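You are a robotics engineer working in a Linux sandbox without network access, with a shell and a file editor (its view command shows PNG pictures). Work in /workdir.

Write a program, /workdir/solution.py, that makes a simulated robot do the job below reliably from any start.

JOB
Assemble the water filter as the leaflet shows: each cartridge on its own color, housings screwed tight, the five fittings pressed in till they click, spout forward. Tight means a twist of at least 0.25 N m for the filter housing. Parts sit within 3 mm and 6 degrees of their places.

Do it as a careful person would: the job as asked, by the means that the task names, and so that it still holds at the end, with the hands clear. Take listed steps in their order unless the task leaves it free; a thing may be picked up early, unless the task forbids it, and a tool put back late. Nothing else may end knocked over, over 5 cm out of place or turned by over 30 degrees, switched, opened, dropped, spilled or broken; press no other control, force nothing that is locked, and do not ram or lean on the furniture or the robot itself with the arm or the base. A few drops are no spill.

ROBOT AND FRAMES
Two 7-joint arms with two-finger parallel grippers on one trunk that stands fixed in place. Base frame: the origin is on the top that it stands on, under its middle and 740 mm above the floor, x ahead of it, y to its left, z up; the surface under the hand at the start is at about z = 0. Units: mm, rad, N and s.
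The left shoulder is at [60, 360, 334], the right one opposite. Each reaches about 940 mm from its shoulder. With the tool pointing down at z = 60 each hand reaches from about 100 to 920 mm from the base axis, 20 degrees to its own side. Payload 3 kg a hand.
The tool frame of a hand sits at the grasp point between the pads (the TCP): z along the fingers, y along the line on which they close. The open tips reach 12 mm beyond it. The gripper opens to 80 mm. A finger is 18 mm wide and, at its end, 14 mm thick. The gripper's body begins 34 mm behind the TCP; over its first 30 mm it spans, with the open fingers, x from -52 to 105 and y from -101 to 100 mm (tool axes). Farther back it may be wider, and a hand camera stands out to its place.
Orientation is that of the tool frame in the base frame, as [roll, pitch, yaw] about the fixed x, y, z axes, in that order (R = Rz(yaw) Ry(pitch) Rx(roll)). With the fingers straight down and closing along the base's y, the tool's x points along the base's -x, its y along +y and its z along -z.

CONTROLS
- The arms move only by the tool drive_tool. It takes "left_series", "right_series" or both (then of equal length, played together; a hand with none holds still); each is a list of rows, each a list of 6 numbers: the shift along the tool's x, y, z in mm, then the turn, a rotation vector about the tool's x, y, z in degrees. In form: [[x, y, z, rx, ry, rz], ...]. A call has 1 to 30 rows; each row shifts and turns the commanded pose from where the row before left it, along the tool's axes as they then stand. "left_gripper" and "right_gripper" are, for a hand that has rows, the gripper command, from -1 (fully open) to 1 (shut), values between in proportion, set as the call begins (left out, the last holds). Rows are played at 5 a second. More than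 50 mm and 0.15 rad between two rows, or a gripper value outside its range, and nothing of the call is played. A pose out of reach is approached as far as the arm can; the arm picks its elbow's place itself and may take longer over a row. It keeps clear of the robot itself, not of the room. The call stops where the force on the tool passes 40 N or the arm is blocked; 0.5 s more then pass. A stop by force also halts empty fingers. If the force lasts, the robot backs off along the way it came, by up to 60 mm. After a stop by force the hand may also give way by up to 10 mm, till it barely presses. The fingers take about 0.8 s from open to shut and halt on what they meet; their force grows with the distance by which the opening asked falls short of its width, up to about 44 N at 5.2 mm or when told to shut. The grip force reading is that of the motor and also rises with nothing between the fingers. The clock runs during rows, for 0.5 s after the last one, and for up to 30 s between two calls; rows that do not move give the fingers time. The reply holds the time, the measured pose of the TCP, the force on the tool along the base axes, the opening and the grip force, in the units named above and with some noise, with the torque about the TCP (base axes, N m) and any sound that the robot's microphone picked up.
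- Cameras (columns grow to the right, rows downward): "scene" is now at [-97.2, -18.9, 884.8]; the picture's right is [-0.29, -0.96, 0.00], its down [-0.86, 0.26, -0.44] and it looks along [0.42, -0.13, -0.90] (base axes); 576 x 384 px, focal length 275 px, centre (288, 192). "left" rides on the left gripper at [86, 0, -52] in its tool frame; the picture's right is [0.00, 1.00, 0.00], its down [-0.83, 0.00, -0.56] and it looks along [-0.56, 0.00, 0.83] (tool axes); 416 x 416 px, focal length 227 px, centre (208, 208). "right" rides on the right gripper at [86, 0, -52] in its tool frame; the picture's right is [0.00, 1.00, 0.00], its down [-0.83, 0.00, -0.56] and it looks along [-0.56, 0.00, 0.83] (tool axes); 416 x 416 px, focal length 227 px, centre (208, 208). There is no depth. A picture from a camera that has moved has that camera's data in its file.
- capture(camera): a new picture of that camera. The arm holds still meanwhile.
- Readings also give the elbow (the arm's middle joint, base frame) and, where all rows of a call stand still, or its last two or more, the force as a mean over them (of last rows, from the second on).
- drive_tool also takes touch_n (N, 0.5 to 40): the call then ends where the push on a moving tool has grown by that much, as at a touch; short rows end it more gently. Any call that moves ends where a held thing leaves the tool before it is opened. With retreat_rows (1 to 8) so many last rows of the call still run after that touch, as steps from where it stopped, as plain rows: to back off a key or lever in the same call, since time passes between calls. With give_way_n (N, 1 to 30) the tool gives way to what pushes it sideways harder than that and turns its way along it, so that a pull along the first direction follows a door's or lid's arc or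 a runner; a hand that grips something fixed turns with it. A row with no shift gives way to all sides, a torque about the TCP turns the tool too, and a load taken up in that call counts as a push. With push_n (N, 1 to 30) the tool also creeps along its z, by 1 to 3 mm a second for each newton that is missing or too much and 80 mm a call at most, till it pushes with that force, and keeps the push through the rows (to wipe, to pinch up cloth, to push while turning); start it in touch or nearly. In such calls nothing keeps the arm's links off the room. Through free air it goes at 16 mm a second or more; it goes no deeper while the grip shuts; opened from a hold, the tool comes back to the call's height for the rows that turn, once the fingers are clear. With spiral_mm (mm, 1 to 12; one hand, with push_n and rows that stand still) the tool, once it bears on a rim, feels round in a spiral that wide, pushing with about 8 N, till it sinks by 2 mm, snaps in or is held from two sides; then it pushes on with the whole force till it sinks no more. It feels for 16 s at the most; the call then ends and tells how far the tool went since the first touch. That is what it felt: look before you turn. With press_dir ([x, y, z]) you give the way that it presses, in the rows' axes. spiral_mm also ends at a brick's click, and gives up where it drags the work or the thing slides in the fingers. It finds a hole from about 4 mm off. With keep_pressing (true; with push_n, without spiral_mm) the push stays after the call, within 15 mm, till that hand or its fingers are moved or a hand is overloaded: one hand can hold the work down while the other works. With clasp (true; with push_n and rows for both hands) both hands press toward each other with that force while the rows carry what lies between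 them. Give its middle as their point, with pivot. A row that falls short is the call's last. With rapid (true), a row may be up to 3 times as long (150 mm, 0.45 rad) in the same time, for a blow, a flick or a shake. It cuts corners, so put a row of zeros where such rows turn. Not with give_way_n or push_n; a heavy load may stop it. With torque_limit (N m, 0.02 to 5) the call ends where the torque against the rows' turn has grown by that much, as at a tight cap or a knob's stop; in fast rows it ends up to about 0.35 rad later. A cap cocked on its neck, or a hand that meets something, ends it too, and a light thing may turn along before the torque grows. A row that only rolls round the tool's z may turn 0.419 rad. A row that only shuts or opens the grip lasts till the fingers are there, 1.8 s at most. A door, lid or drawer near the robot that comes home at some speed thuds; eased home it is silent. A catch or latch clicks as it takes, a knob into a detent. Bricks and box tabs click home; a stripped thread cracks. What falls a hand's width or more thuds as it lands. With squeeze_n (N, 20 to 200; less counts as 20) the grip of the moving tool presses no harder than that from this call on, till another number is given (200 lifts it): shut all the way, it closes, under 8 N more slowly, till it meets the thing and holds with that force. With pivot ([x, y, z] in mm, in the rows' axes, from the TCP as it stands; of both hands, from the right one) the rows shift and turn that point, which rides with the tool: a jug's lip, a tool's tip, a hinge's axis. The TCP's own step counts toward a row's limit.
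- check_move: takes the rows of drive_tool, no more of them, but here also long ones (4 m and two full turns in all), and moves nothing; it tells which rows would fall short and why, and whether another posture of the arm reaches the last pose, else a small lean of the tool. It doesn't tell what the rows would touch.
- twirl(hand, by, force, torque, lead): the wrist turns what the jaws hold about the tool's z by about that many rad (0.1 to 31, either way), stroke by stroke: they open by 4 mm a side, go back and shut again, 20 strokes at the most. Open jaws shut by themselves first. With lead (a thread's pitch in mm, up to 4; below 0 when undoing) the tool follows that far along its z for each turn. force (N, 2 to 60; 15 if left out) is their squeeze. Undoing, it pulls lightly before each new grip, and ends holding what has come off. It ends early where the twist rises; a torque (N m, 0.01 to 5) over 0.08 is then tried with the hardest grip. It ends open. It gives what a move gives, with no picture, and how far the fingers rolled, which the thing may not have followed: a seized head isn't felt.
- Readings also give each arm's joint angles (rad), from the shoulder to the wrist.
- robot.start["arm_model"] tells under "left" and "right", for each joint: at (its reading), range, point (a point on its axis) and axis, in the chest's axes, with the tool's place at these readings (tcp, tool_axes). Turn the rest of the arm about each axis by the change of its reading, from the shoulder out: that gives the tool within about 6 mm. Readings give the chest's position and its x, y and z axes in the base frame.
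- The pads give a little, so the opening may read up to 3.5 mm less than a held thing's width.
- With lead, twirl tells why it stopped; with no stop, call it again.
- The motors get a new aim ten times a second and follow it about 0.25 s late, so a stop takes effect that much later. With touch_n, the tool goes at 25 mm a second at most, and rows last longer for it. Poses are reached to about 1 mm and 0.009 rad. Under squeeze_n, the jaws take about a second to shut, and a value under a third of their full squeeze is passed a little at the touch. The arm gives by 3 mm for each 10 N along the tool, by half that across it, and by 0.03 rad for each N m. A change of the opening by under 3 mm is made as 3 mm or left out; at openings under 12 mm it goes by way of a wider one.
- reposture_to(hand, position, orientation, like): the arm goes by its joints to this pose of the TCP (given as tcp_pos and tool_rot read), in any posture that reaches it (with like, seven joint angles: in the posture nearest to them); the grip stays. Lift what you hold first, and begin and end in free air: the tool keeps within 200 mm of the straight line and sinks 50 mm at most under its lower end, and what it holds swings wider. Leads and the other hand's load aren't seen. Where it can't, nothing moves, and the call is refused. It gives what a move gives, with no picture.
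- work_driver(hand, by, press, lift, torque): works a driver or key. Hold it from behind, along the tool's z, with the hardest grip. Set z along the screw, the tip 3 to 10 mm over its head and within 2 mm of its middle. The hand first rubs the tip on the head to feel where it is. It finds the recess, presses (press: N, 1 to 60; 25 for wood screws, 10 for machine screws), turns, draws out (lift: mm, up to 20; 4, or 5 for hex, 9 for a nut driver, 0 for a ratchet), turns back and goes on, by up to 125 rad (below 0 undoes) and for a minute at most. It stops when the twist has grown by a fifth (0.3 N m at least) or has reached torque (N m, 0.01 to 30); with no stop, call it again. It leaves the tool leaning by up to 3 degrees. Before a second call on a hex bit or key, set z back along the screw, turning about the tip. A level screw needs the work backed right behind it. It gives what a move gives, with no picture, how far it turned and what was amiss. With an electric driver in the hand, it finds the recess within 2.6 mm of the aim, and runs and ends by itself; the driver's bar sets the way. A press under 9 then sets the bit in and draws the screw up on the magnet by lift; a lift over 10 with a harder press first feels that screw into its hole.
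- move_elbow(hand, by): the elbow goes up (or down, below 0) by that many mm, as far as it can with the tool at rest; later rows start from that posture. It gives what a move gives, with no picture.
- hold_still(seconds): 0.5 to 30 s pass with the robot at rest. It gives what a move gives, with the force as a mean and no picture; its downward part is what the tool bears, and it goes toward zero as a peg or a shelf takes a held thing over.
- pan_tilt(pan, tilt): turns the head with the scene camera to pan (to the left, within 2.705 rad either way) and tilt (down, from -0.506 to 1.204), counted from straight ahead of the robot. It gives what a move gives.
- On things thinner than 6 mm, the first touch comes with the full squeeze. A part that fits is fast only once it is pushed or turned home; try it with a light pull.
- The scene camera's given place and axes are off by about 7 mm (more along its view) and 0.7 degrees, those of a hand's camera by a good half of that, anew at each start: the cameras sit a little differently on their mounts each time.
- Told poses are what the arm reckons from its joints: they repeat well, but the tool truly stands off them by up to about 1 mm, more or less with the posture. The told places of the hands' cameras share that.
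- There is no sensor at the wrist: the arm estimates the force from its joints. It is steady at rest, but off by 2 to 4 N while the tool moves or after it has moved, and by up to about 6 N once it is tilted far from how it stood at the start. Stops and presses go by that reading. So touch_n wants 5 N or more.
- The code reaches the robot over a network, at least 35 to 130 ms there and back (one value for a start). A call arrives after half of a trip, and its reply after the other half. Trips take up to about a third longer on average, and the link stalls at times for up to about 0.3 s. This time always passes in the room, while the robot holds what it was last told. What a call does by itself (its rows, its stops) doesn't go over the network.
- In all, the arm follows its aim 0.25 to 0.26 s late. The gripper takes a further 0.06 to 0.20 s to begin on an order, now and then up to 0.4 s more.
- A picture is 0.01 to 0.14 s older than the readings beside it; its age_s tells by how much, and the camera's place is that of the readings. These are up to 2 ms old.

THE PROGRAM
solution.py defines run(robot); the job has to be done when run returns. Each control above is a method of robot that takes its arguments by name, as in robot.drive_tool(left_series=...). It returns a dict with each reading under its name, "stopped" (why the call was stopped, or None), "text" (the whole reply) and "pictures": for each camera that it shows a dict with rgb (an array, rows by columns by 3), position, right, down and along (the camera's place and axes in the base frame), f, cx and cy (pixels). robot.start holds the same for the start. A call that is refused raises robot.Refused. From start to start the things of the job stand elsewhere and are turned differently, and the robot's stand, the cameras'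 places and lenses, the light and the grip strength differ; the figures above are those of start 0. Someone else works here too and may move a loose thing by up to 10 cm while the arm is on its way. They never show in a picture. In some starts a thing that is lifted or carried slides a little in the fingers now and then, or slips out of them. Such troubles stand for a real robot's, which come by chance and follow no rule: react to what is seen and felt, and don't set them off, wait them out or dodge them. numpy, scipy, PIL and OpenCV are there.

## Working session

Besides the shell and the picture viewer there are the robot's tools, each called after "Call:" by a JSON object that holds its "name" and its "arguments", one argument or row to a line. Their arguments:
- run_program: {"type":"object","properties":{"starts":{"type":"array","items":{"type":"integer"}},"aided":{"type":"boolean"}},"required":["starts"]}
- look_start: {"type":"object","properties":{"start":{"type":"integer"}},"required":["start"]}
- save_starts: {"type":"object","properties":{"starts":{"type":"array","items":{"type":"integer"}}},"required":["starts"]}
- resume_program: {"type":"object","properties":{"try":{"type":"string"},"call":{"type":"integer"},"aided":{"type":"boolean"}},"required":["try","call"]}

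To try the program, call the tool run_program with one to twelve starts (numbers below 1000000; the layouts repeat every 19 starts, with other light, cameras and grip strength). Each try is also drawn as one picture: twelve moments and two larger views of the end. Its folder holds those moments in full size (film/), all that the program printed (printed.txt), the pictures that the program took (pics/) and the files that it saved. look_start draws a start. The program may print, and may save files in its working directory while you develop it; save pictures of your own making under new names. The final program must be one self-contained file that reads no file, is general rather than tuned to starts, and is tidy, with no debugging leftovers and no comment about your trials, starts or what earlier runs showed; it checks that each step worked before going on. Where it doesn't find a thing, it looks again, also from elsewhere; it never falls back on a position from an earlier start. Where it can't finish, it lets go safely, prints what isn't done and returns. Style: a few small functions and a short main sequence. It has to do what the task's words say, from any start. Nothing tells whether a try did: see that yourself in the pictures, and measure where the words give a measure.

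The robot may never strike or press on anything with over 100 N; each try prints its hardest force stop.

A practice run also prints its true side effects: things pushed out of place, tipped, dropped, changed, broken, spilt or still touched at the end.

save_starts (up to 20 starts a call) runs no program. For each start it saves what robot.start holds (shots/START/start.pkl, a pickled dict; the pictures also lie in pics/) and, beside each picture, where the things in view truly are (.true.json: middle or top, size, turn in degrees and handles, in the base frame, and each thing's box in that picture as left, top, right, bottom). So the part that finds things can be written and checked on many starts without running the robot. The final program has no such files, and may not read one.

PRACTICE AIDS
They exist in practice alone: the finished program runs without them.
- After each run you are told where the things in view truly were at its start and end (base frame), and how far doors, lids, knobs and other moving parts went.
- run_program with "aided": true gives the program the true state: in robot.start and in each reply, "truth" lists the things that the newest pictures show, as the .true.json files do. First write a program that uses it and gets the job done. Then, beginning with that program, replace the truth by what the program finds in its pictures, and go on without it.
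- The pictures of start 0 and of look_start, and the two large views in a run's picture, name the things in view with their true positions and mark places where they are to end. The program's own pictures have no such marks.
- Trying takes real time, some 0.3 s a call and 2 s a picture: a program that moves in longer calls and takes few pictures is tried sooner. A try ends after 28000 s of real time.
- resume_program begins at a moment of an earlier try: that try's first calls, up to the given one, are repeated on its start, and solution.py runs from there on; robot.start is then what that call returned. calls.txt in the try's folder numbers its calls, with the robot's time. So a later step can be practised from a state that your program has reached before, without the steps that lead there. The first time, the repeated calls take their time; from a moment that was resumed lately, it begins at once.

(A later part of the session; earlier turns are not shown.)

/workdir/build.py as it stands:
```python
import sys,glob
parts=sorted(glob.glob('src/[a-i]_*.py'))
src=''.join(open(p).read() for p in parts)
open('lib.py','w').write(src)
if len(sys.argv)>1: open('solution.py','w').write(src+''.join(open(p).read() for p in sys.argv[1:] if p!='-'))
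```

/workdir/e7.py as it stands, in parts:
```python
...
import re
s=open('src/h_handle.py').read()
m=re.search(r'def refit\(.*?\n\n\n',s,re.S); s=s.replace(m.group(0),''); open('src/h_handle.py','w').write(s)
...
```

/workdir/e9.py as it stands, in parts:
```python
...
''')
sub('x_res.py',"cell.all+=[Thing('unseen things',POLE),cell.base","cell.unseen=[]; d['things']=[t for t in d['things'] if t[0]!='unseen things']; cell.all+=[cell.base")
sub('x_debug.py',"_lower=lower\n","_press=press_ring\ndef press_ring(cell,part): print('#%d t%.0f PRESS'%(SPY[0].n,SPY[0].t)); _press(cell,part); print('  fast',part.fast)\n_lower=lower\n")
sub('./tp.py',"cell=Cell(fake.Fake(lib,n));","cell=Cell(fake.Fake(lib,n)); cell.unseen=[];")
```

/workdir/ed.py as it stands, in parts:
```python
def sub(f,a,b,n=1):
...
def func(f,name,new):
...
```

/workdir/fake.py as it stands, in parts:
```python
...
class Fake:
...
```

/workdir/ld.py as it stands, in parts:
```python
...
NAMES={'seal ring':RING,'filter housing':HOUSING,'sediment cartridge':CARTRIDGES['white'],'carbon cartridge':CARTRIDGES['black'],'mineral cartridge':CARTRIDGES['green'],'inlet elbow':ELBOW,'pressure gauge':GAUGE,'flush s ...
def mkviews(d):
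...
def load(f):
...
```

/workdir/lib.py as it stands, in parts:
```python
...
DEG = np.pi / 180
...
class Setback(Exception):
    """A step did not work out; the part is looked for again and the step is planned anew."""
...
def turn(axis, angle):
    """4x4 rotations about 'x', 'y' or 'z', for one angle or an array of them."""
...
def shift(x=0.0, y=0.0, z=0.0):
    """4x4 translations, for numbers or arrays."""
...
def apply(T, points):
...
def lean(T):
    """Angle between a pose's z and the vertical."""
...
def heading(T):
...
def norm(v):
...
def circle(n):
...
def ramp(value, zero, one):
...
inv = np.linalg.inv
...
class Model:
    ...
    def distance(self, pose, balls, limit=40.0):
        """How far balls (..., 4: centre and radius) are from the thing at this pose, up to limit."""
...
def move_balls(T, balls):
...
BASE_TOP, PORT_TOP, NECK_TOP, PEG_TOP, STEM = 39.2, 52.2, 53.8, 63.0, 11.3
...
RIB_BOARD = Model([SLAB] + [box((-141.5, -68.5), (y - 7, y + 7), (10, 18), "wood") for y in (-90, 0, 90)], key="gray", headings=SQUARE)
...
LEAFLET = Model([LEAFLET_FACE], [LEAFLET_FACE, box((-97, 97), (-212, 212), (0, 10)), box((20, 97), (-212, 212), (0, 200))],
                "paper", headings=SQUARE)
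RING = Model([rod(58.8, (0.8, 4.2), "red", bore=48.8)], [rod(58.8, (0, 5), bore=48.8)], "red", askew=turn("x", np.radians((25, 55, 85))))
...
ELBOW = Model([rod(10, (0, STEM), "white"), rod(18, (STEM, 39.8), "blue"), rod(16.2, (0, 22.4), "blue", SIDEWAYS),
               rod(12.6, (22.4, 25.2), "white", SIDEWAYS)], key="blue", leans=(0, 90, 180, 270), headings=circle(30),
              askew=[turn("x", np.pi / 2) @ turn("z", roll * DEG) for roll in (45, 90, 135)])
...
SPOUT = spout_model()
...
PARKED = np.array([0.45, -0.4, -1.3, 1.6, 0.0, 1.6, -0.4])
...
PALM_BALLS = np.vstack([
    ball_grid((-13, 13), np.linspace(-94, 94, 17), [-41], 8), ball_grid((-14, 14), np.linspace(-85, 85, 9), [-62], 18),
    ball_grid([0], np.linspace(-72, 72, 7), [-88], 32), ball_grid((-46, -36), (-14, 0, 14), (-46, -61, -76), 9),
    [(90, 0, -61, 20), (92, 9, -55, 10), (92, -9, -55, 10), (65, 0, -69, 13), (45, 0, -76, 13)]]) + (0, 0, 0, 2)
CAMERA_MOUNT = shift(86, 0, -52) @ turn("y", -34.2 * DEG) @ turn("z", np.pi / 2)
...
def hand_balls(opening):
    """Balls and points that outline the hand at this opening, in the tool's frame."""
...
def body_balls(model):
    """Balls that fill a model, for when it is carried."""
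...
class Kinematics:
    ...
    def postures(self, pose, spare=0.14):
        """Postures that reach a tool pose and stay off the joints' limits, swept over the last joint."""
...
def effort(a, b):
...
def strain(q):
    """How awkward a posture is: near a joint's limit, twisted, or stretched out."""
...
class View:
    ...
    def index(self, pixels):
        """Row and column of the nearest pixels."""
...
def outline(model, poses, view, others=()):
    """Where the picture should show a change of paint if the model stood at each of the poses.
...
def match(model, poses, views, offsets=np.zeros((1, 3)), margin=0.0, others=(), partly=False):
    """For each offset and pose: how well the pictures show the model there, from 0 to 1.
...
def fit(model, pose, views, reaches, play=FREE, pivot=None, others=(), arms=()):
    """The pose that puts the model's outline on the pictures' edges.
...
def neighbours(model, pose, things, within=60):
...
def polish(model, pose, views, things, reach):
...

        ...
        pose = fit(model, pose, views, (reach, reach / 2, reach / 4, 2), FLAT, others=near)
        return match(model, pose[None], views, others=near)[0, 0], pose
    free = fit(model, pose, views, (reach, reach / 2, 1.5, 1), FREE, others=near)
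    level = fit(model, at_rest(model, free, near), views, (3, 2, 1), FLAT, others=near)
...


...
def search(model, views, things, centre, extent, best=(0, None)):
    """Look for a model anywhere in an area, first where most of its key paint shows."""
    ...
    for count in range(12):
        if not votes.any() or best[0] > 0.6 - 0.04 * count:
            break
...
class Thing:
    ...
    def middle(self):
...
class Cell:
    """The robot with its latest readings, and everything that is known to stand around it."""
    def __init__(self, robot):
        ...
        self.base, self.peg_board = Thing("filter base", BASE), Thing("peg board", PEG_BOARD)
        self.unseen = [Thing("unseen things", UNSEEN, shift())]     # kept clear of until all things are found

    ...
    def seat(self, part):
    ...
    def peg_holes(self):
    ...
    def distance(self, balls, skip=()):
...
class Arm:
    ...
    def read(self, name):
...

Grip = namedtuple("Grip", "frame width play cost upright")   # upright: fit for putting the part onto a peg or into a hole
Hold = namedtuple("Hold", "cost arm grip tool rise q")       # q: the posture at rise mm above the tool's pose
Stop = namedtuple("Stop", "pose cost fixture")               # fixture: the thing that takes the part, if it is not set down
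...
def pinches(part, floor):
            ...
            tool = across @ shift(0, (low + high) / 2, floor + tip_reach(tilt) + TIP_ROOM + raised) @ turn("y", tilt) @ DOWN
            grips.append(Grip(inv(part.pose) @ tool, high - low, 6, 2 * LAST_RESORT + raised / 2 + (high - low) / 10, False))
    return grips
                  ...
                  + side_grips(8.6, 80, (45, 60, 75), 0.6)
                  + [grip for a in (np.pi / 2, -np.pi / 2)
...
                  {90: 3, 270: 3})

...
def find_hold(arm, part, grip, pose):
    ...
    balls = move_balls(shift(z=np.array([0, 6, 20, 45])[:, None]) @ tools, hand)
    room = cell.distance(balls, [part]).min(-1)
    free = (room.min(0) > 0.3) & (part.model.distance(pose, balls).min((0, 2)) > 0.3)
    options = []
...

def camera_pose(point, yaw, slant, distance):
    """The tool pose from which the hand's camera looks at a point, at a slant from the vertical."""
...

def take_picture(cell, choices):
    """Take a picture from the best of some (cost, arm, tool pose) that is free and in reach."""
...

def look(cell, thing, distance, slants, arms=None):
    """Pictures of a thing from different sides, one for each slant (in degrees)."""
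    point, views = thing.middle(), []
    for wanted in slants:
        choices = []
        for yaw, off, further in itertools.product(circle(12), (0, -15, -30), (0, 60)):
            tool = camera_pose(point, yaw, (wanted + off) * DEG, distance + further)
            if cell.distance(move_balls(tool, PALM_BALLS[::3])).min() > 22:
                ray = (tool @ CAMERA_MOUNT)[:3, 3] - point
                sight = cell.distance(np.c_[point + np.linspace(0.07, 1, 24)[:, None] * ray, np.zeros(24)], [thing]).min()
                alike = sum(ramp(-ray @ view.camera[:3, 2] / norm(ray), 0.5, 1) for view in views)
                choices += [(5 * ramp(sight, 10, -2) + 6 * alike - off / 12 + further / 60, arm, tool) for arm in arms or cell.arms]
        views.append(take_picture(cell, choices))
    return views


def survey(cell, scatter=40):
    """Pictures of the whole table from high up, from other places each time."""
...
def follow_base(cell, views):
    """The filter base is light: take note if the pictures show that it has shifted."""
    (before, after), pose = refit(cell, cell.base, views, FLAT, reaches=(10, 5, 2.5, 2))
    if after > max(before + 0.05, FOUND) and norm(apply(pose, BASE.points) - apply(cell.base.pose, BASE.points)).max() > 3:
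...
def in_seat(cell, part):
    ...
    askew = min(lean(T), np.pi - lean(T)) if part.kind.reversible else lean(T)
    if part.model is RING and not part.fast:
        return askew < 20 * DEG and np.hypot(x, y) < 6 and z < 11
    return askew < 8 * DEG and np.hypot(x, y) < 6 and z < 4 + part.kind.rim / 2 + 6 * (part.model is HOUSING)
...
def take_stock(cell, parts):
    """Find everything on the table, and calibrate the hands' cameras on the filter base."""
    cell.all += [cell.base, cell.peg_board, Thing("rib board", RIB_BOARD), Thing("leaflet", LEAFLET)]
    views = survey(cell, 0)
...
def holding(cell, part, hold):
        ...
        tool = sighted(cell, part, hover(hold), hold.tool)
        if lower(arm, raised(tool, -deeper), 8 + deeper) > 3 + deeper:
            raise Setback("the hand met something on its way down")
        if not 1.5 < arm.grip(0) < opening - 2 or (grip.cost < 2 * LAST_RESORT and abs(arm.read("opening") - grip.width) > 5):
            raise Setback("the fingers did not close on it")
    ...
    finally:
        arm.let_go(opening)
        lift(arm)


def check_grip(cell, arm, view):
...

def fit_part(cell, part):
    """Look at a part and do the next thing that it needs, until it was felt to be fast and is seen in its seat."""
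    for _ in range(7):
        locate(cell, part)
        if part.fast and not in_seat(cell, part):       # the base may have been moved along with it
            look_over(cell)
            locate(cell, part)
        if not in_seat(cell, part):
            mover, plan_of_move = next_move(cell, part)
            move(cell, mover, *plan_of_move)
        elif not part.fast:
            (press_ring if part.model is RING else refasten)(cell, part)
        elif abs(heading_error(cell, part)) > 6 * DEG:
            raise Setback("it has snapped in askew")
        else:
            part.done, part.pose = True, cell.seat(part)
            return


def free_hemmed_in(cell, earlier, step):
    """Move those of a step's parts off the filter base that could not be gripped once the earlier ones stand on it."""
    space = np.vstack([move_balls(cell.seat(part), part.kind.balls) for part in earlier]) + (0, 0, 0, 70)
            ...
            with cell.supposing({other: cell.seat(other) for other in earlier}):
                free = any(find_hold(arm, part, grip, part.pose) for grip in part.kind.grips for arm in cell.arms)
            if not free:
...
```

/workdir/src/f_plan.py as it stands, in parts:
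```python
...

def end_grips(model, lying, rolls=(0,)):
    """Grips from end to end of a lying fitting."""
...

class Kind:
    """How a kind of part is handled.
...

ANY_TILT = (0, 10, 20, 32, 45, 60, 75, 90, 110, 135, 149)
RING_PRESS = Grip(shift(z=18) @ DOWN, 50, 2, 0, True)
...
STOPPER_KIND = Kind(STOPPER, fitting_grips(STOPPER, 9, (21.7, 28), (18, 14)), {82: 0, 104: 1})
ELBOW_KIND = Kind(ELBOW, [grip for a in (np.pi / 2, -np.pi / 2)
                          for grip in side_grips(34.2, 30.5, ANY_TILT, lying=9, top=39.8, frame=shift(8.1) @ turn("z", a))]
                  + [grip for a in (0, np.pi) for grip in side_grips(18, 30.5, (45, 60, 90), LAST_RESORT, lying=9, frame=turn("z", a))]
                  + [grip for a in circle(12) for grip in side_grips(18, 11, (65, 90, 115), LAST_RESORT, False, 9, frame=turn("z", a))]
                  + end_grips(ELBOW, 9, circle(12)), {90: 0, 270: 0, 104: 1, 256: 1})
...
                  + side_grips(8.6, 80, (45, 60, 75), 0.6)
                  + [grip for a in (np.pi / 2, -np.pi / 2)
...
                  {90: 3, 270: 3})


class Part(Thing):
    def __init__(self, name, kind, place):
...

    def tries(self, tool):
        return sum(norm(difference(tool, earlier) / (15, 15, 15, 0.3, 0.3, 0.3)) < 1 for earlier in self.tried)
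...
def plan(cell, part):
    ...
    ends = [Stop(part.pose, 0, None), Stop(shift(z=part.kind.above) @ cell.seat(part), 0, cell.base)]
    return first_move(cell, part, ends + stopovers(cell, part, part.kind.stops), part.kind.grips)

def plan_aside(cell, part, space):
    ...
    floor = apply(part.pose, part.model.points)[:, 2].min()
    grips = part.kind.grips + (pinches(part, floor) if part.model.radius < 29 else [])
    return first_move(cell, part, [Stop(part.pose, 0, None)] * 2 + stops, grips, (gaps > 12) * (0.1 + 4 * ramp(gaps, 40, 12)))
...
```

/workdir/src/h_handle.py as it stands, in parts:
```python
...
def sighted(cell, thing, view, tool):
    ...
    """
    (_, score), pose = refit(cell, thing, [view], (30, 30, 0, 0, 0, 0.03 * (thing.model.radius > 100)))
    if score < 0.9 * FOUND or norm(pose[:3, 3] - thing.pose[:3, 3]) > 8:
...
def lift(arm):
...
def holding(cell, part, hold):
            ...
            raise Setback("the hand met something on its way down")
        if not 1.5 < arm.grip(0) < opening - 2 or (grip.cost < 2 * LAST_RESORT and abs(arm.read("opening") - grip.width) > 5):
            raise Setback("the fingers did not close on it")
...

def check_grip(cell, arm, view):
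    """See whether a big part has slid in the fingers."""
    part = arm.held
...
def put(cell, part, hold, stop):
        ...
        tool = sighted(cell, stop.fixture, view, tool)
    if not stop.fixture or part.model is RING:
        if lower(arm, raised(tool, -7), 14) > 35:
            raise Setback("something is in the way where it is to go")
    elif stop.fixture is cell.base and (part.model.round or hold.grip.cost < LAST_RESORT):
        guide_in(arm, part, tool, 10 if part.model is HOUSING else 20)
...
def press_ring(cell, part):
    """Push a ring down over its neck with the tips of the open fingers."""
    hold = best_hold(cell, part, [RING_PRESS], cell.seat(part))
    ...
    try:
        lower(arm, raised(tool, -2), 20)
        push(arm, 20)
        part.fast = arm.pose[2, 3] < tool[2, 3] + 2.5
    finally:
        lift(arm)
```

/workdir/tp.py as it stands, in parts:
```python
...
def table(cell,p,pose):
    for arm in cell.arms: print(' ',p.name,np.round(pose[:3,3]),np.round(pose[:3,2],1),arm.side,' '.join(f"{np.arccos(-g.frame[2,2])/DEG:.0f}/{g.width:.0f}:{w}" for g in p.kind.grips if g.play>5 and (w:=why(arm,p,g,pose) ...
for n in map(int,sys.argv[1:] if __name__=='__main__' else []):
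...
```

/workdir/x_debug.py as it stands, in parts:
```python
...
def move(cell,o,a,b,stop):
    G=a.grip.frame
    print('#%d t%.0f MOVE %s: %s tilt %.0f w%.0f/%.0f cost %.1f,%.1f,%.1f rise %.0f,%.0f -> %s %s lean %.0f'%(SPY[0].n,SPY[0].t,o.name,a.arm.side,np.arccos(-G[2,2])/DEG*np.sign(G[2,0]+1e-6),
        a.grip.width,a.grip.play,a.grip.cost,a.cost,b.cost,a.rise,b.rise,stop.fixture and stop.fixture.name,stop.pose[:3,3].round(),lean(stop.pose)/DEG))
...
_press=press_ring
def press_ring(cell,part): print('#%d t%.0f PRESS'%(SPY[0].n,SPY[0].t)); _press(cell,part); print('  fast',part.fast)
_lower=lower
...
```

```bash
cd /workdir; export OMP_NUM_THREADS=1; cat > pl.py <<'E'
"planner from a dump"
from tp import *
def restore(path,n=0):
    d=pickle.load(open(path,'rb')); cell=Cell(fake.Fake(lib,n)); steps=leaflet_steps(); parts=sum(steps,[]); cell.unseen=[]
    cell.all+=[cell.base,cell.peg_board,Thing('rib board',RIB_BOARD),Thing('leaflet',LEAFLET)]+parts; me=None
    for t,(n,P,(done,fast),it) in zip(cell.all,[t for t in d['things'] if t[0]!='unseen things']):
        assert t.name==n,(t.name,n); t.pose=P; t.fast=bool(fast); t.done=bool(done)
        if it: me=t
    for a,q in zip(cell.arms,d['qs']): cell.robot.q[a.side]=q
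    cell.reply=cell.robot.rep()
    return cell,parts,me
def show(m):
    a,b,stop=m; G=a.grip.frame
    print(a.arm.side,'tilt %.0f w%.0f/%.0f cost %.1f,%.1f,%.1f'%(np.arccos(-G[2,2])/DEG*np.sign(G[2,0]+1e-6),a.grip.width,a.grip.play,a.grip.cost,a.cost,b.cost),stop.fixture and stop.fixture.name,stop.pose[:3,3].round(),'lean %.0f hd %.0f'%(lean(stop.pose)/DEG,heading(stop.pose)/DEG))
E
cat > t.py <<'E'
from pl import *
cell,parts,p=restore('runs/023_start35/p0963.pkl')
table(cell,p,p.pose); table(cell,p,cell.seat(p))
for h in cell.peg_holes()[1:]: table(cell,p,h)
cell,parts,p=restore('runs/023_start35/p1008.pkl')
print(p.pose); table(cell,p,p.pose)
E
python3 t.py;  cd runs/023_start35; python3 ../../mont.py /workdir/v/m.png 4 0.5 0 v0970.jpg $(ls v100*.jpg | tail -3)
```

```text
  filter spout [ 321. -540.   15.] [-0. -0.  1.] left 30/9:ik 15/9:ik 0/9:ik 15/9:own-1 30/9:own-7 30/9:own-7 15/9:own-1 0/9:ik 15/9:ik 30/9:ik 60/9:board-4 45/9:own-14 45/9:ik 60/9:ik 75/9:ik 75/61:ik 60/61:ik 45/61:ik 0/61:ik 45/61:ik 60/61:ik 75/61:ik 75/61:board-11 60/61:ik 45/61:ik 0/61:ik 45/61:ik 60/61:ik 75/61:ik
  filter spout [ 321. -540.   15.] [-0. -0.  1.] right 30/9:OK2.3 15/9:OK2.3 0/9:OK3.6 15/9:own-1 30/9:own-7 30/9:own-7 15/9:own-1 0/9:OK3.6 15/9:OK2.0 30/9:OK0.7 60/9:board-4 45/9:own-14 45/9:OK0.0 60/9:OK0.0 75/9:OK0.0 75/61:OK1.5 60/61:OK1.5 45/61:OK1.5 0/61:rise 45/61:OK2.5 60/61:OK2.4 75/61:OK6.8 75/61:board-11 60/61:OK3.8 45/61:OK3.2 0/61:rise 45/61:OK0.0 60/61:OK0.0 75/61:OK0.0
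  filter spout [ 261. -258.   41.] [0. 0. 1.] left 30/9:housing-6 15/9:OK0.3 0/9:OK0.0 15/9:own-1 30/9:own-7 30/9:own-7 15/9:own-1 0/9:OK0.0 15/9:OK0.0 30/9:housing-9 75/9:own-15 60/9:own-15 45/9:own-14 45/9:housing-23 60/9:housing-31 75/9:housing-40 75/61:pedestal-15 60/61:pedestal-15 45/61:pedestal-12 0/61:OK0.2 45/61:OK2.6 60/61:housing-8 75/61:housing-21 75/61:housing-21 60/61:housing-8 45/61:OK4.1 0/61:OK0.1 45/61:pedestal-12 60/61:pedestal-15 75/61:pedestal-15
  filter spout [ 261. -258.   41.] [0. 0. 1.] right 30/9:housing-6 15/9:ik 0/9:rise 15/9:own-1 30/9:own-7 30/9:own-7 15/9:own-1 0/9:rise 15/9:ik 30/9:housing-9 75/9:own-15 60/9:own-15 45/9:own-14 45/9:housing-23 60/9:housing-31 75/9:housing-40 75/61:pedestal-15 60/61:pedestal-15 45/61:pedestal-12 0/61:rise 45/61:OK5.1 60/61:housing-8 75/61:housing-21 75/61:housing-21 60/61:housing-8 45/61:OK6.6 0/61:rise 45/61:pedestal-12 60/61:pedestal-15 75/61:pedestal-15
  filter spout [ 320. -380.   14.] [0. 0. 1.] left 30/9:ik 15/9:OK2.2 0/9:OK0.0 15/9:own-1 30/9:own-7 30/9:own-7 15/9:own-1 0/9:OK0.1 15/9:OK1.9 30/9:ik 75/9:board-24 60/9:board-0 45/9:own-14 45/9:ik 60/9:ik 75/9:ik 75/61:board-10 60/61:ik 45/61:ik 0/61:OK0.2 45/61:OK3.5 60/61:housing-4 75/61:housing-14 75/61:base-15 60/61:base-9 45/61:housing-2 0/61:OK0.2 45/61:ik 60/61:ik 75/61:ik
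  filter spout [ 320. -380.   14.] [0. 0. 1.] right 30/9:OK2.5 15/9:OK4.4 0/9:rise 15/9:own-1 30/9:own-7 30/9:own-7 15/9:own-1 0/9:rise 15/9:OK4.5 30/9:OK1.5 75/9:board-24 60/9:board-0 45/9:own-14 45/9:OK0.0 60/9:OK0.0 75/9:OK0.0 75/61:board-10 60/61:OK3.4 45/61:OK4.4 0/61:rise 45/61:ik 60/61:housing-4 75/61:housing-14 75/61:base-15 60/61:base-9 45/61:housing-2 0/61:rise 45/61:OK3.1 60/61:OK1.8 75/61:OK0.7
  filter spout [ 240. -540.   14.] [0. 0. 1.] left 30/9:ik 15/9:ik 0/9:ik 15/9:own-1 30/9:own-7 30/9:own-7 15/9:own-1 0/9:ik 15/9:ik 30/9:ik 75/9:own-15 60/9:own-15 45/9:own-14 45/9:ik 60/9:ik 75/9:ik 75/61:ik 60/61:ik 45/61:ik 0/61:ik 45/61:link-35 60/61:link-29 75/61:pedestal-1 75/61:board-10 60/61:link-27 45/61:link-37 0/61:ik 45/61:ik 60/61:ik 75/61:ik
  filter spout [ 240. -540.   14.] [0. 0. 1.] right 30/9:OK3.3 15/9:OK4.3 0/9:rise 15/9:own-1 30/9:own-7 30/9:own-7 15/9:own-1 0/9:rise 15/9:OK4.0 30/9:OK2.2 75/9:own-15 60/9:own-15 45/9:own-14 45/9:OK0.8 60/9:OK0.0 75/9:OK0.0 75/61:OK1.5 60/61:OK1.5 45/61:OK2.4 0/61:rise 45/61:link-2 60/61:rise 75/61:pedestal-1 75/61:board-10 60/61:link-11 45/61:link-2 0/61:rise 45/61:OK0.9 60/61:OK0.0 75/61:OK0.0
  filter spout [ 240. -460.   14.] [0. 0. 1.] left 30/9:ik 15/9:ik 0/9:ik 15/9:own-1 30/9:own-7 30/9:own-7 15/9:own-1 0/9:ik 15/9:ik 30/9:ik 75/9:pedestal-20 60/9:pedestal-12 45/9:own-14 45/9:ik 60/9:ik 75/9:ik 75/61:board-10 60/61:ik 45/61:ik 0/61:ik 45/61:pedestal-33 60/61:pedestal-36 75/61:pedestal-37 75/61:pedestal-37 60/61:pedestal-36 45/61:pedestal-33 0/61:ik 45/61:ik 60/61:ik 75/61:ik
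  filter spout [ 240. -460.   14.] [0. 0. 1.] right 30/9:OK8.1 15/9:ik 0/9:rise 15/9:own-1 30/9:own-7 30/9:own-7 15/9:own-1 0/9:rise 15/9:ik 30/9:OK6.0 75/9:pedestal-20 60/9:pedestal-12 45/9:own-14 45/9:OK1.9 60/9:OK0.3 75/9:OK0.0 75/61:board-10 60/61:OK3.0 45/61:OK4.4 0/61:link2 45/61:pedestal-33 60/61:pedestal-36 75/61:pedestal-37 75/61:pedestal-37 60/61:pedestal-36 45/61:pedestal-33 0/61:link2 45/61:OK2.8 60/61:OK1.5 75/61:OK0.2
  filter spout [ 240. -380.   14.] [0. 0. 1.] left 30/9:OK1.7 15/9:OK4.3 0/9:OK7.8 15/9:own-1 30/9:own-7 30/9:pedestal-33 15/9:pedestal-27 0/9:pedestal-15 15/9:OK2.1 30/9:OK0.7 75/9:pedestal-24 60/9:pedestal-23 45/9:pedestal-31 45/9:ik 60/9:ik 75/9:ik 75/61:board-10 60/61:pedestal-9 45/61:pedestal-16 0/61:pedestal-36 45/61:pedestal-34 60/61:pedestal-32 75/61:pedestal-29 75/61:pedestal-29 60/61:pedestal-32 45/61:pedestal-34 0/61:pedestal-36 45/61:pedestal-16 60/61:pedestal-9 75/61:pedestal-5
  filter spout [ 240. -380.   14.] [0. 0. 1.] right 30/9:link3 15/9:ik 0/9:link2 15/9:own-1 30/9:own-7 30/9:pedestal-33 15/9:pedestal-27 0/9:pedestal-15 15/9:ik 30/9:link2 75/9:pedestal-24 60/9:pedestal-23 45/9:pedestal-31 45/9:OK2.4 60/9:OK0.6 75/9:OK0.0 75/61:board-10 60/61:pedestal-9 45/61:pedestal-16 0/61:pedestal-36 45/61:pedestal-34 60/61:pedestal-32 75/61:pedestal-29 75/61:pedestal-29 60/61:pedestal-32 45/61:pedestal-34 0/61:pedestal-36 45/61:pedestal-16 60/61:pedestal-9 75/61:pedestal-5
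[[  -0.37   -0.04   -0.93  515.57]
 [   0.9     0.24   -0.36 -555.55]
 [   0.24   -0.97   -0.06   21.99]
 [   0.      0.      0.      1.  ]]
  filter spout [ 516. -556.   22.] [-0.9 -0.4 -0.1] left 
  filter spout [ 516. -556.   22.] [-0.9 -0.4 -0.1] right 
```

View /workdir/v/m.png

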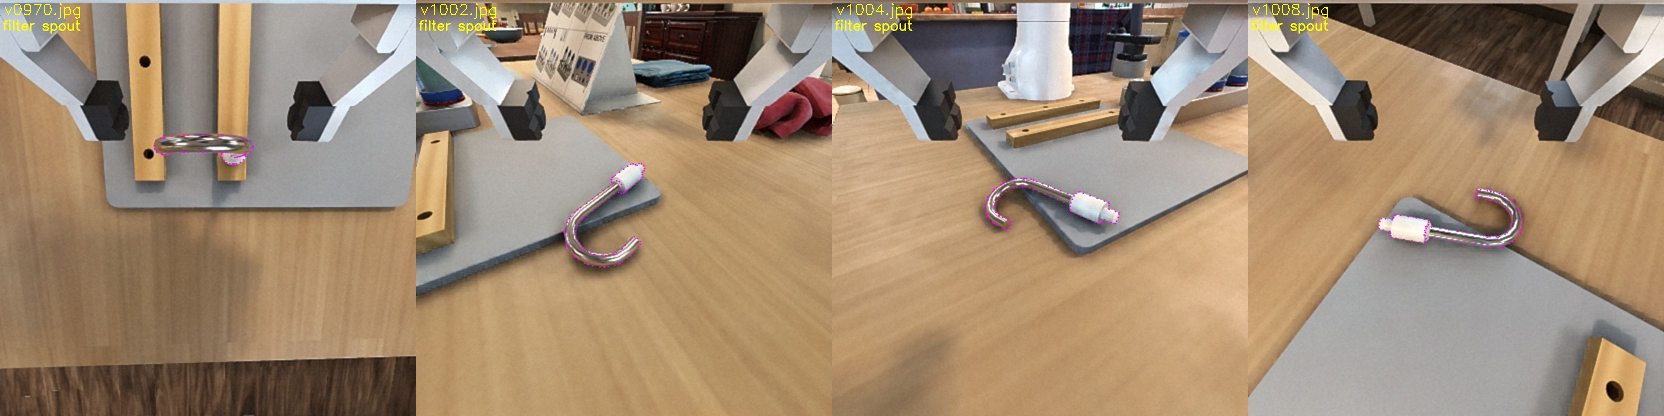

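```bash
cd /workdir; export OMP_NUM_THREADS=1; cat > e10.py <<'E'
from ed import *
import re
# furniture
sub('d','''        return match(model, pose[None], views, others=near)[0, 0], pose
    free =''','''        middle = np.c_[apply(pose, model.middle[None]), 0]
        crowded = any(t.model.radius > 100 and t.model.distance(t.pose, middle)[0] < 30 for t in near)
        return match(model, pose[None], views, others=near)[0, 0] * (not crowded), pose
    free =''')
sub('d','best[0] > 0.6 - 0.04 * count:','best[0] > 0.6 - (0.04 if model.radius < 100 else 0.02) * count:')
sub('g','''[cell.base, cell.peg_board, Thing("rib board", RIB_BOARD), Thing("leaflet", LEAFLET)]''','''[cell.base, Thing("leaflet", LEAFLET), Thing("rib board", RIB_BOARD), cell.peg_board]''')
# viewpoints
func('g','camera_pose','''
def camera_pose(point, yaw, slant, distance, roll=0.0):
    """The tool pose from which the hand's camera looks at a point, at a slant from the vertical."""
    camera = shift(*point) @ turn("z", yaw) @ turn("y", np.pi - slant) @ turn("z", np.pi / 2 + roll) @ shift(z=-distance)
    return camera @ inv(CAMERA_MOUNT)
''')
func('g','take_picture','''
def free_postures(choices):
    """The arms and postures for some (cost, arm, tool pose) that are free and in reach, the better ones first."""
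    choices = sorted(choices, key=lambda choice: choice[0])
    for first in range(0, len(choices), 200):
        options = []
        for cost, arm, tool in choices[first:first + 200]:
            q = arm.kin.postures(tool, 0.15)
            costs = cost + strain(q) + effort(q, arm.q) / 2 + (effort(arm.other.q, PARKED) > 0.4)
            options += [(costs[i], arm, q[i]) for i in np.argsort(costs)[:12:4]]
        for _, arm, q in sorted(options, key=lambda option: option[0]):
            if min(arm.room(q, arm.outline())) > 22:
                yield arm, q


def take_picture(choices):
    for arm, q in itertools.islice(free_postures(choices), 0, 16, 4):
        with contextlib.suppress(Setback):
            arm.travel(q)
            return arm.capture()
    raise Setback("there is no free place to look from")
''')
func('g','look','''
def look(cell, thing, distance, slants, arms=None):
    """Pictures of a thing from different sides, one for each slant (in degrees)."""
    point, views = thing.middle(), []
    for wanted in slants:
        choices = []
        for yaw, off, further in itertools.product(circle(12), (0, -15, -30), (0, 60, 140, 260)):
            tools = np.array([camera_pose(point, yaw, (wanted + off) * DEG, distance + further, roll) for roll in circle(4)])
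            ray = (tools[0] @ CAMERA_MOUNT)[:3, 3] - point
            sight = cell.distance(np.c_[point + np.linspace(0.07, 1, 24)[:, None] * ray, np.zeros(24)], [thing]).min()
            alike = sum(ramp(-ray @ view.camera[:3, 2] / norm(ray), 0.5, 1) for view in views)
            cost = 5 * ramp(sight, 10, -2) + 6 * alike - off / 12 + further / 60 + np.array([0, 1.5, 2, 1.5])
            free = cell.distance(move_balls(tools, PALM_BALLS[::3])).min(-1) > 22
            choices += [(cost[i], arm, tools[i]) for i in np.flatnonzero(free) for arm in arms or cell.arms]
        views.append(take_picture(choices))
    return views
''')
sub('g','take_picture(cell, choices)','take_picture(choices)')
# no in-hand fit
s=open('src/h_handle.py').read(); s=re.sub(r'def check_grip.*?\n\n\n','',s,1,re.S); s=s.replace('    check_grip(cell, arm, view)\n',''); open('src/h_handle.py','w').write(s)
func('g','refit','''
def refit(cell, thing, views, play, reaches):
    """Fit a thing to new pictures, from its known pose on. Returns how well it matches before and after, and the pose."""
    others = [other for other in neighbours(thing.model, thing.pose, cell.things) if other is not thing]
    pose = fit(thing.model, thing.pose, views, reaches, play, others=others)
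    return [match(thing.model, p[None], views, others=others, partly=True)[0, 0] for p in (thing.pose, pose)], pose
''')
sub('g','FLAT, reaches=(10, 5, 2.5, 2))','FLAT, (10, 5, 2.5, 2))')
sub('h','0.03 * (thing.model.radius > 100)))','0.03 * (thing.model.radius > 100)), (5, 3, 1.5, 1))')
# grips
sub('f','''Grip = namedtuple("Grip", "frame width play cost upright")   # upright: fit for putting the part onto a peg or into a hole
''','''# upright: fit for putting the part onto a peg or into a hole; doubt: by how much the opening may differ from the width
Grip = namedtuple("Grip", "frame width play cost upright doubt", defaults=[5])
''')
sub('f','(high - low) / 10, False))','(high - low) / 10, False, 80))')
sub('h','(grip.cost < 2 * LAST_RESORT and abs(arm.read("opening") - grip.width) > 5)','abs(arm.read("opening") - grip.width) > grip.doubt')
sub('f','''                  + [grip for a in (np.pi / 2, -np.pi / 2)
                     for grip in side_grips(60.6, 85, (0, 45, 60, 75, 90), LAST_RESORT, lying=5, frame=shift(-26) @ turn("z", a))],
''','''                  + [grip for a in circle(12) for grip in side_grips(19.4, 32, (50, 70), 4 * LAST_RESORT, lying=9.7, frame=turn("z", a))],
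''')
# rings
sub('h','''    if not stop.fixture or part.model is RING:
        if lower(arm, raised(tool, -7), 14) > 35:
            raise Setback("something is in the way where it is to go")
''','''    if not stop.fixture or part.model is RING:  # a ring is let go just over its neck
        if lower(arm, tool if stop.fixture else raised(tool, -7), 14) > 35:
            raise Setback("something is in the way where it is to go")
''')
sub('h','''    try:
        lower(arm, raised(tool, -2), 20)
        push(arm, 20)
        part.fast = arm.pose[2, 3] < tool[2, 3] + 2.5
    finally:
        lift(arm)
''','''    lower(arm, tool, 20)
    lift(arm)
''')
sub('h','Push a ring down over its neck with','Push a ring that hangs on its neck down with')
sub('g','''    if part.model is RING and not part.fast:
''','''    if part.model is RING:
''')
func('i','fit_part','''
def fit_part(cell, part):
    """Look at a part and do the next thing that it needs, until it is fast and is seen in its seat."""
    for _ in range(7):
        locate(cell, part)
        if part.fast and not in_seat(cell, part):       # the base may have been moved along with it
            look_over(cell)
            locate(cell, part)
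        if not in_seat(cell, part):
            mover, plan_of_move = next_move(cell, part)
            move(cell, mover, *plan_of_move)
        elif part.model is RING and part.middle()[2] > BASE_TOP + 5.5:
            press_ring(cell, part)
        elif part.model is not RING and not part.fast:
            refasten(cell, part)
        elif abs(heading_error(cell, part)) > 6 * DEG:
            raise Setback("it has snapped in askew")
        else:
            part.done, part.fast, part.pose = True, True, cell.seat(part)
            return
''')
sub('x_debug.py',"_press(cell,part); print('  fast',part.fast)","_press(cell,part)")
for f in('x_res.py','./pl.py'):
    s=open(f).read()
    s=s.replace("cell.all+=[cell.base,cell.peg_board,Thing('rib board',RIB_BOARD),Thing('leaflet',LEAFLET)]+parts","F={t.name:t for t in [cell.base,cell.peg_board,Thing('rib board',RIB_BOARD),Thing('leaflet',LEAFLET)]}; cell.all+=[F[t[0]] for t in d['things'] if t[0] in F]+parts"); open(f,'w').write(s)
E
python3 e10.py; python3 build.py; cat > t.py <<'E'
from pl import *
import time
for f in('runs/023_start35/p0963.pkl','runs/023_start35/p1008.pkl','runs/017_start30/p0956.pkl','runs/017_start34/p0815.pkl','runs/017_start34/p0912.pkl','runs/017_start34/p1030.pkl'):
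    cell,parts,p=restore(f); t=time.time()
    try: show(plan(cell,p))
    except Setback as e: print(e); table(cell,p,p.pose)
    print('  %.0fs'%(time.time()-t))
class V: 
    def __init__(s,a): s.camera=a.pose@CAMERA_MOUNT
Arm.capture=lambda s:V(s)
for f,i in(('runs/023_start28/p0194.pkl',2),('runs/023_start36/p0969.pkl',10)):
    cell,parts,p=restore(f); p=parts[i]
    if i==2: p.pose=shift(204,467,18)
    t=time.time(); vs=look(cell,p,125+1.2*p.model.radius,(50,50,25)); print(p.name,p.middle(),'%.0fs'%(time.time()-t))
    for v in vs: print('  ',v.camera[:3,3]-p.middle(),v.camera[:3,1])
E
python3 t.py
```

```text
right tilt 45 w9/10 cost 1.0,0.0,0.1 peg board [ 320. -380.   14.] lean 0 hd -30
  1s
no way of gripping it was found
  filter spout [ 516. -556.   22.] [-0.9 -0.4 -0.1] left 70/19:board-4 50/19:board-4 70/19:board-5 50/19:board-5 70/19:board-4 70/19:board-5
  filter spout [ 516. -556.   22.] [-0.9 -0.4 -0.1] right 70/19:board-4 50/19:board-4 70/19:board-5 50/19:board-5 70/19:board-4 70/19:board-5
  0s
right tilt -15 w9/10 cost 0.1,3.8,3.2 filter base [ 254. -157.   41.] lean 0 hd -1
  2s/workdir/e10.py:59: DeprecationWarning: 'count' is passed as positional argument
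  s=open('src/h_handle.py').read(); s=re.sub(r'def check_grip.*?\n\n\n','',s,1,re.S); s=s.replace('    check_grip(cell, arm, view)\n',''); open('src/h_handle.py','w').write(s)
Traceback (most recent call last):
  File "/workdir/t.py", line 4, in <module>
    cell,parts,p=restore(f); t=time.time()
                 ~~~~~~~^^^
  File "/workdir/pl.py", line 4, in restore
    d=pickle.load(open(path,'rb')); cell=Cell(fake.Fake(lib,n)); steps=leaflet_steps(); parts=sum(steps,[]); cell.unseen=[]
                  ~~~~^^^^^^^^^^^
FileNotFoundError: [Errno 2] No such file or directory: 'runs/017_start34/p0815.pkl'
```

```bash
cd /workdir; export OMP_NUM_THREADS=1; cat > tf.py <<'E'
"furniture on the first surveys of earlier runs"
from ld import *
import glob,sys,time,os
def sets():
    for r in sorted(glob.glob('runs/017_start*')+glob.glob('runs/02[3-9]_start*')):
        fs=sorted(glob.glob(r+'/b*.pkl'))
        if len(fs)<2: continue
        d=pickle.load(open(fs[0],'rb')); d2=pickle.load(open(fs[1],'rb')); d['ce']=d2['ce']; d['casts']=[[],[]]
        yield r[5:],d,d2
k=int(sys.argv[1])
for i,(r,d,d2) in enumerate(sets()):
    if i%2!=k: continue
    V=mkviews(d); t=time.time()
    things=[Thing(n,NAMES[n],P) for n,P,_,me in d2['things'] if n in('pole','pedestal','filter base')]; out=''
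    old={n:P for n,P,_,_ in d2['things']}
    for n in('leaflet','rib board','peg board'):
        s,P=search(NAMES[n],V,things,np.array([390,things[-1 if n=='leaflet' else 3].pose[1,3]]),(330,640)); things.append(Thing(n,NAMES[n],P)); out+=' %s %.2f d%.0f'%(n,s,norm(P[:3,3]-old[n][:3,3]))
    print(r,out,'%.0fs'%(time.time()-t),flush=True)
E
python3 tf.py 0 > v/o1 2>&1 & python3 tf.py 1 > v/o2 2>&1; wait; cat v/o1 v/o2 | sort
```

```text
017_start19  leaflet 0.41 d0 rib board 0.57 d0 peg board 0.39 d0 4s
017_start20  leaflet 0.49 d0 rib board 0.61 d0 peg board 0.39 d0 5s
017_start23  leaflet 0.44 d0 rib board 0.62 d0 peg board 0.39 d0 5s
017_start26  leaflet 0.47 d0 rib board 0.56 d0 peg board 0.40 d0 4s
017_start27  leaflet 0.55 d0 rib board 0.57 d0 peg board 0.37 d0 4s
017_start30  leaflet 0.39 d0 rib board 0.59 d0 peg board 0.37 d0 5s
017_start34  leaflet 0.39 d0 rib board 0.53 d0 peg board 0.33 d0 6s
023_start21  leaflet 0.46 d0 rib board 0.56 d0 peg board 0.40 d0 4s
023_start22  leaflet 0.41 d0 rib board 0.51 d0 peg board 0.37 d0 5s
023_start24  leaflet 0.43 d0 rib board 0.52 d0 peg board 0.38 d0 5s
023_start25  leaflet 0.36 d0 rib board 0.54 d601 peg board 0.32 d0 7s
023_start28  leaflet 0.53 d0 rib board 0.50 d0 peg board 0.39 d0 5s
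023_start29  leaflet 0.53 d0 rib board 0.48 d0 peg board 0.39 d0 5s
023_start31  leaflet 0.57 d0 rib board 0.49 d0 peg board 0.38 d0 4s
023_start32  leaflet 0.45 d0 rib board 0.61 d0 peg board 0.37 d0 5s
023_start33  leaflet 0.52 d0 rib board 0.55 d0 peg board 0.44 d0 3s
023_start35  leaflet 0.46 d0 rib board 0.56 d0 peg board 0.36 d0 4s
023_start36  leaflet 0.40 d0 rib board 0.55 d0 peg board 0.40 d0 4s
023_start37  leaflet 0.44 d0 rib board 0.54 d0 peg board 0.36 d0 5s
```

```bash
cd /workdir; export OMP_NUM_THREADS=1; cat > e11.py <<'E'
from ed import *
func('f','end_grips','''
def end_grips(model, lying):
    """Grips from end to end of a lying fitting."""
    return [Grip(shift(max(tip_reach(tilt) + TIP_ROOM + 1 - lying, 0), 0, model.middle[2]) @ turn("z", tilt) @ turn("x", flip)
                 @ turn("y", -np.pi / 2), model.high[2], 10, LAST_RESORT, False)
            for flip in (np.pi / 2, -np.pi / 2) for tilt in np.radians((-40, -20, 0, 20, 40))]
''')
s=open('src/f_plan.py').read()
a=s.index('class Kind:'); b=s.index('ANY_TILT =')
s=s[:a]+'''def with_narrow(grips):
    """The grips, and each again with the fingers opened less, for tight spots."""
    return grips + [grip._replace(play=5, cost=grip.cost + LAST_RESORT) for grip in grips]


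class Kind:
    """How a kind of part is handled.

    stops are the leans at which it may be set down, each with its risk; above is how high over its seat
    the hand takes it before it is screwed on or let go, and rim how much higher it may get caught.
    round_grips are those that fit at any turn about the axis of a part that is not round as a whole.
    """

    def __init__(self, model, grips, stops, above=0.0, rim=STEM, reversible=False, round_grips=()):
        self.model, self.above, self.rim, self.reversible, self.balls = model, above, rim, reversible, body_balls(model)
        self.stops = [(turn("x", angle * DEG), risk) for angle, risk in stops.items()]
        self.grips, self.round_grips = with_narrow(grips), with_narrow(list(round_grips))
        self.symmetries = turn("z", circle(24 if model.round else 1))
        if reversible:
            self.symmetries = np.vstack([self.symmetries, shift(z=model.high[2]) @ turn("x", np.pi) @ self.symmetries])


'''+s[b:]
a=s.index('ELBOW_KIND ='); b=s.index('class Part(')
s=s[:a]+'''ELBOW_KIND = Kind(ELBOW, [grip for a in (np.pi / 2, -np.pi / 2)
                          for grip in side_grips(34.2, 30.5, ANY_TILT, lying=9, top=39.8, frame=shift(8.1) @ turn("z", a))]
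                  + [grip for a in (0, np.pi) for grip in side_grips(18, 30.5, (45, 60, 90), LAST_RESORT, lying=9, frame=turn("z", a))],
                  {90: 0, 270: 0, 104: 1, 256: 1}, round_grips=side_grips(18, 11, (65, 90, 115), LAST_RESORT, False, 9) + end_grips(ELBOW, 9))
SPOUT_KIND = Kind(SPOUT, side_grips(8.6, 94, (0, 15, 30), frame=turn("z", np.pi)) + side_grips(8.6, 94, (0, 15, 30), 1.3)
                  + side_grips(8.6, 80, (45, 60, 75), 0.6), {90: 3, 270: 3},
                  round_grips=side_grips(19.4, 32, (50, 65, 90), 8, lying=8.5) + side_grips(8.6, 60, (60, 75, 90), 10, lying=6))


'''+s[b:]
s=s.replace('''    def tries(self, tool):''','''    def grips(self):
        """Its kind's grips, the round ones turned so that the fingers close level as it lies now."""
        levels = turn("z", np.arctan2(self.pose[2, 1], self.pose[2, 0]) + circle(2))
        return self.kind.grips + [grip._replace(frame=level @ grip.frame) for grip in self.kind.round_grips for level in levels]

    def tries(self, tool):''')
s=s.replace('part.kind.stops), part.kind.grips)','part.kind.stops), part.grips())').replace('grips = part.kind.grips + (pinches','grips = part.grips() + (pinches')
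open('src/f_plan.py','w').write(s)
sub('i','for grip in part.kind.grips for arm','for grip in part.grips() for arm')
sub('./tp.py','for g in p.kind.grips if','for g in p.grips() if')
E
python3 e11.py; python3 build.py; ls runs/017_start34/p*.pkl | tail -5; sed -i "s#,'runs/017_start34/p0815.pkl','runs/017_start34/p0912.pkl','runs/017_start34/p1030.pkl')#,*sorted(glob.glob('runs/017_start34/p*.pkl'))[-4:])#" t.py; python3 t.py
```

```text
runs/017_start34/p0899.pkl
runs/017_start34/p0945.pkl
runs/017_start34/p0979.pkl
runs/017_start34/p1030.pkl
runs/017_start34/p1065.pkl
right tilt 45 w9/10 cost 1.0,0.0,0.1 peg board [ 320. -380.   14.] lean 0 hd -30
  1s
no way of gripping it was found
  filter spout [ 516. -556.   22.] [-0.9 -0.4 -0.1] left 90/19:ik 65/19:ik 50/19:own-1 65/19:ik 90/19:ik 90/9:ik 75/9:ik 60/9:ik 60/9:ik 75/9:ik 90/9:ik
  filter spout [ 516. -556.   22.] [-0.9 -0.4 -0.1] right 90/19:OK0.4 65/19:OK0.0 50/19:own-1 65/19:OK0.9 90/19:OK0.0 90/9:OK0.4 75/9:OK0.0 60/9:OK0.0 60/9:OK1.1 75/9:OK0.4 90/9:OK0.0
  6s
right tilt -15 w9/10 cost 0.1,3.8,3.2 filter base [ 254. -157.   41.] lean 0 hd -1
  1s
right tilt 90 w32/5 cost 4.0,2.0,0.6 None [390. 182.  17.] lean 82 hd 180
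  3s
left tilt 45 w22/10 cost 0.4,1.7,0.9 filter base [ 260. -106.   41.] lean 0 hd -0
  4s
no way of gripping it was found
  filter spout [ 521. -577.   12.] [ 1.   0.  -0.1] left 90/19:ik 65/19:ik 50/19:own-1 65/19:ik 90/19:ik 90/9:ik 75/9:ik 60/9:ik 75/9:ik 90/9:ik
  filter spout [ 521. -577.   12.] [ 1.   0.  -0.1] right 90/19:OK0.0 65/19:OK0.0 50/19:own-1 65/19:OK0.9 90/19:OK0.2 90/9:OK0.0 75/9:OK0.0 60/9:OK0.0 75/9:OK0.5 90/9:OK0.1
  4s
left tilt 0 w9/10 cost 0.0,0.0,0.0 filter base [ 259. -210.   41.] lean 0 hd -0
  1s
seal ring [204.  467.   20.5] 2s
   [146.22 -84.42 141.68] [-0.56  0.32  0.77]
   [  0.   168.84 141.68] [ 1. -0. -0.]
   [-58.71  33.9  145.38] [ 0.5   0.87 -0.  ]
pressure gauge [ 172.49 -465.13   13.97] 9s
   [  82.51 -142.91  138.47] [-0.87 -0.5  -0.  ]
   [-142.91  -82.51  138.47] [ 0.5  -0.87 -0.  ]
   [ 78.84  45.52 195.24] [ 0.78  0.45 -0.42]
```

```bash
cd /workdir; export OMP_NUM_THREADS=1; cat > e12.py <<'E'
from ed import *
sub('f','''by how much the opening may differ from the width
Grip = namedtuple("Grip", "frame width play cost upright doubt", defaults=[5])
''','''by how much the opening may differ from the width;
# back: how far the open hand has to draw back before it can go up past the part
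Grip = namedtuple("Grip", "frame width play cost upright doubt back", defaults=[5, 0])
''')
sub('f','''    room = cell.distance(balls, [part]).min(-1)
''','''    room, pose = cell.distance(balls, [part]).min(-1), pose @ shift(*grip.back * grip.frame[:3, 2])
''')
sub('f','''round_grips=side_grips(19.4, 32, (50, 65, 90), 8, lying=8.5) + side_grips(8.6, 60, (60, 75, 90), 10, lying=6))''',
'''round_grips=[grip._replace(back=18) for grip in side_grips(19.4, 32, (55, 65, 90), 8, lying=8.5)
                               + side_grips(8.6, 60, (60, 75, 90), 9, lying=6)])''')
sub('h','''        if lower(arm, raised(tool, -deeper), 8 + deeper) > 3 + deeper:
            raise Setback("the hand met something on its way down")
''','''        if lower(arm, raised(tool, -deeper) @ shift(z=-grip.back), 8 + deeper) > 3 + deeper:
            raise Setback("the hand met something on its way down")
        if grip.back:
            arm.slide(tool, 1.5, touch_n=7)
''')
sub('h','''        arm.let_go(opening)
''','''        arm.let_go(opening)
        if grip.back:
            arm.slide(arm.pose @ shift(z=-grip.back), touch_n=12)
''')
E
python3 e12.py; python3 build.py; cat > t.py <<'E'
from pl import *
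import time
for g in SPOUT_KIND.round_grips[:12]:
    print('%.0f/%.0f own %.1f'%(np.arccos(-g.frame[2,2])/DEG,g.width,min(SPOUT.distance(np.eye(4),move_balls(turn('z',np.pi/2)@g.frame,hand_balls(g.width+g.play))).min() for a in(1,))),end='; ')
for f in('runs/023_start35/p1008.pkl','runs/017_start34/p1030.pkl'):
    cell,parts,p=restore(f); t=time.time()
    try: show(plan(cell,p))
    except Setback as e: print(e); table(cell,p,p.pose)
    print('  %.0fs'%(time.time()-t))
E
python3 t.py; cat > x_e1.py <<'E'
def _run(robot):
    cell,steps,part=restore('/workdir/runs/023_start35/p1008.pkl')
    do_step(cell,steps[-1])
    for arm in cell.arms: arm.travel(PARKED)
E
python3 build.py x_debug.py x_res.py x_e1.py
```

```text
90/19 own 5.0; 65/19 own 5.0; 55/19 own 4.5; 55/19 own 4.7; 65/19 own 5.0; 90/19 own 5.0; 90/9 own 5.5; 75/9 own 5.0; 60/9 own 5.0; 60/9 own 5.0; 75/9 own 5.0; 90/9 own 5.5; right tilt 75 w9/10 cost 9.7,0.4,2.2 filter base [ 260. -259.   41.] lean 0 hd -0
  1s
right tilt -60 w9/10 cost 9.5,0.0,4.7 filter base [ 259. -210.   41.] lean 0 hd -0
  1s
```

Call:
{"name": "resume_program", "arguments": {
  "try": "023_start35",
  "call": 1008,
  "aided": true
}}

```text
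start 35: the program ran to its end; ended at 2329 s after 211 calls; force stops 0; side effects: none; picture: runs/024_start35/film.png
truly, at the start (base frame, mm): seal ring middle [237.0, 229.0, 21.0], turned -88.0 degrees; sediment cartridge middle [302.0, 327.0, 18.0], turned 7.0 degrees; seal ring middle [240.0, 139.0, 21.0], turned -88.0 degrees; carbon cartridge middle [421.0, -142.0, 39.0], turned 130.0 degrees; seal ring middle [243.0, 49.0, 21.0], turned -88.0 degrees; mineral cartridge middle [423.0, 273.0, 49.0], turned 99.0 degrees; filter housing middle [451.0, -325.0, 38.0], turned -112.0 degrees; filter housing middle [453.0, -402.0, 38.0], turned 131.0 degrees; filter housing middle [523.0, -536.0, 37.0], turned -108.0 degrees; pressure gauge middle [276.0, -448.0, 28.0], turned -94.0 degrees; tap knob middle [361.0, -446.0, 26.0], turned 27.0 degrees; filter spout middle [294.0, -540.0, 74.0], turned -90.0 degrees; water filter leaflet middle [639.0, -94.0, 133.0], turned -90.0 degrees; gray peg board middle [355.0, -455.0, 13.0], turned -90.0 degrees; filter base middle [305.0, -150.0, 32.0], turned -90.0 degrees; gray rib board middle [345.0, 142.0, 9.0], turned -88.0 degrees
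truly, at the end (base frame, mm): sediment cartridge middle [334.0, -65.0, 78.0], turned 28.0 degrees; seal ring middle [334.0, -237.0, 41.0], turned -128.0 degrees; carbon cartridge middle [334.0, -151.0, 78.0], turned 67.0 degrees; mineral cartridge middle [334.0, -237.0, 78.0], turned -12.0 degrees; filter housing middle [334.0, -151.0, 96.0], turned -168.0 degrees; filter housing middle [334.0, -65.0, 97.0], turned -129.0 degrees; filter housing middle [334.0, -237.0, 96.0], turned -138.0 degrees; inlet elbow middle [260.0, -35.0, 62.0], turned -90.0 degrees; pressure gauge middle [260.0, -99.0, 59.0], turned 6.0 degrees; flush stopper middle [260.0, -155.0, 57.0], turned -180.0 degrees; tap knob middle [260.0, -207.0, 57.0], turned 15.0 degrees; filter spout middle [237.0, -265.0, 102.0], turned -74.0 degrees; gray peg board middle [355.0, -455.0, 13.0], turned -90.0 degrees
CRASH
END t2329 real 326 cpu 51 setbacks 7 <run_path>.Setback: a step of the leaflet could not be finished
```

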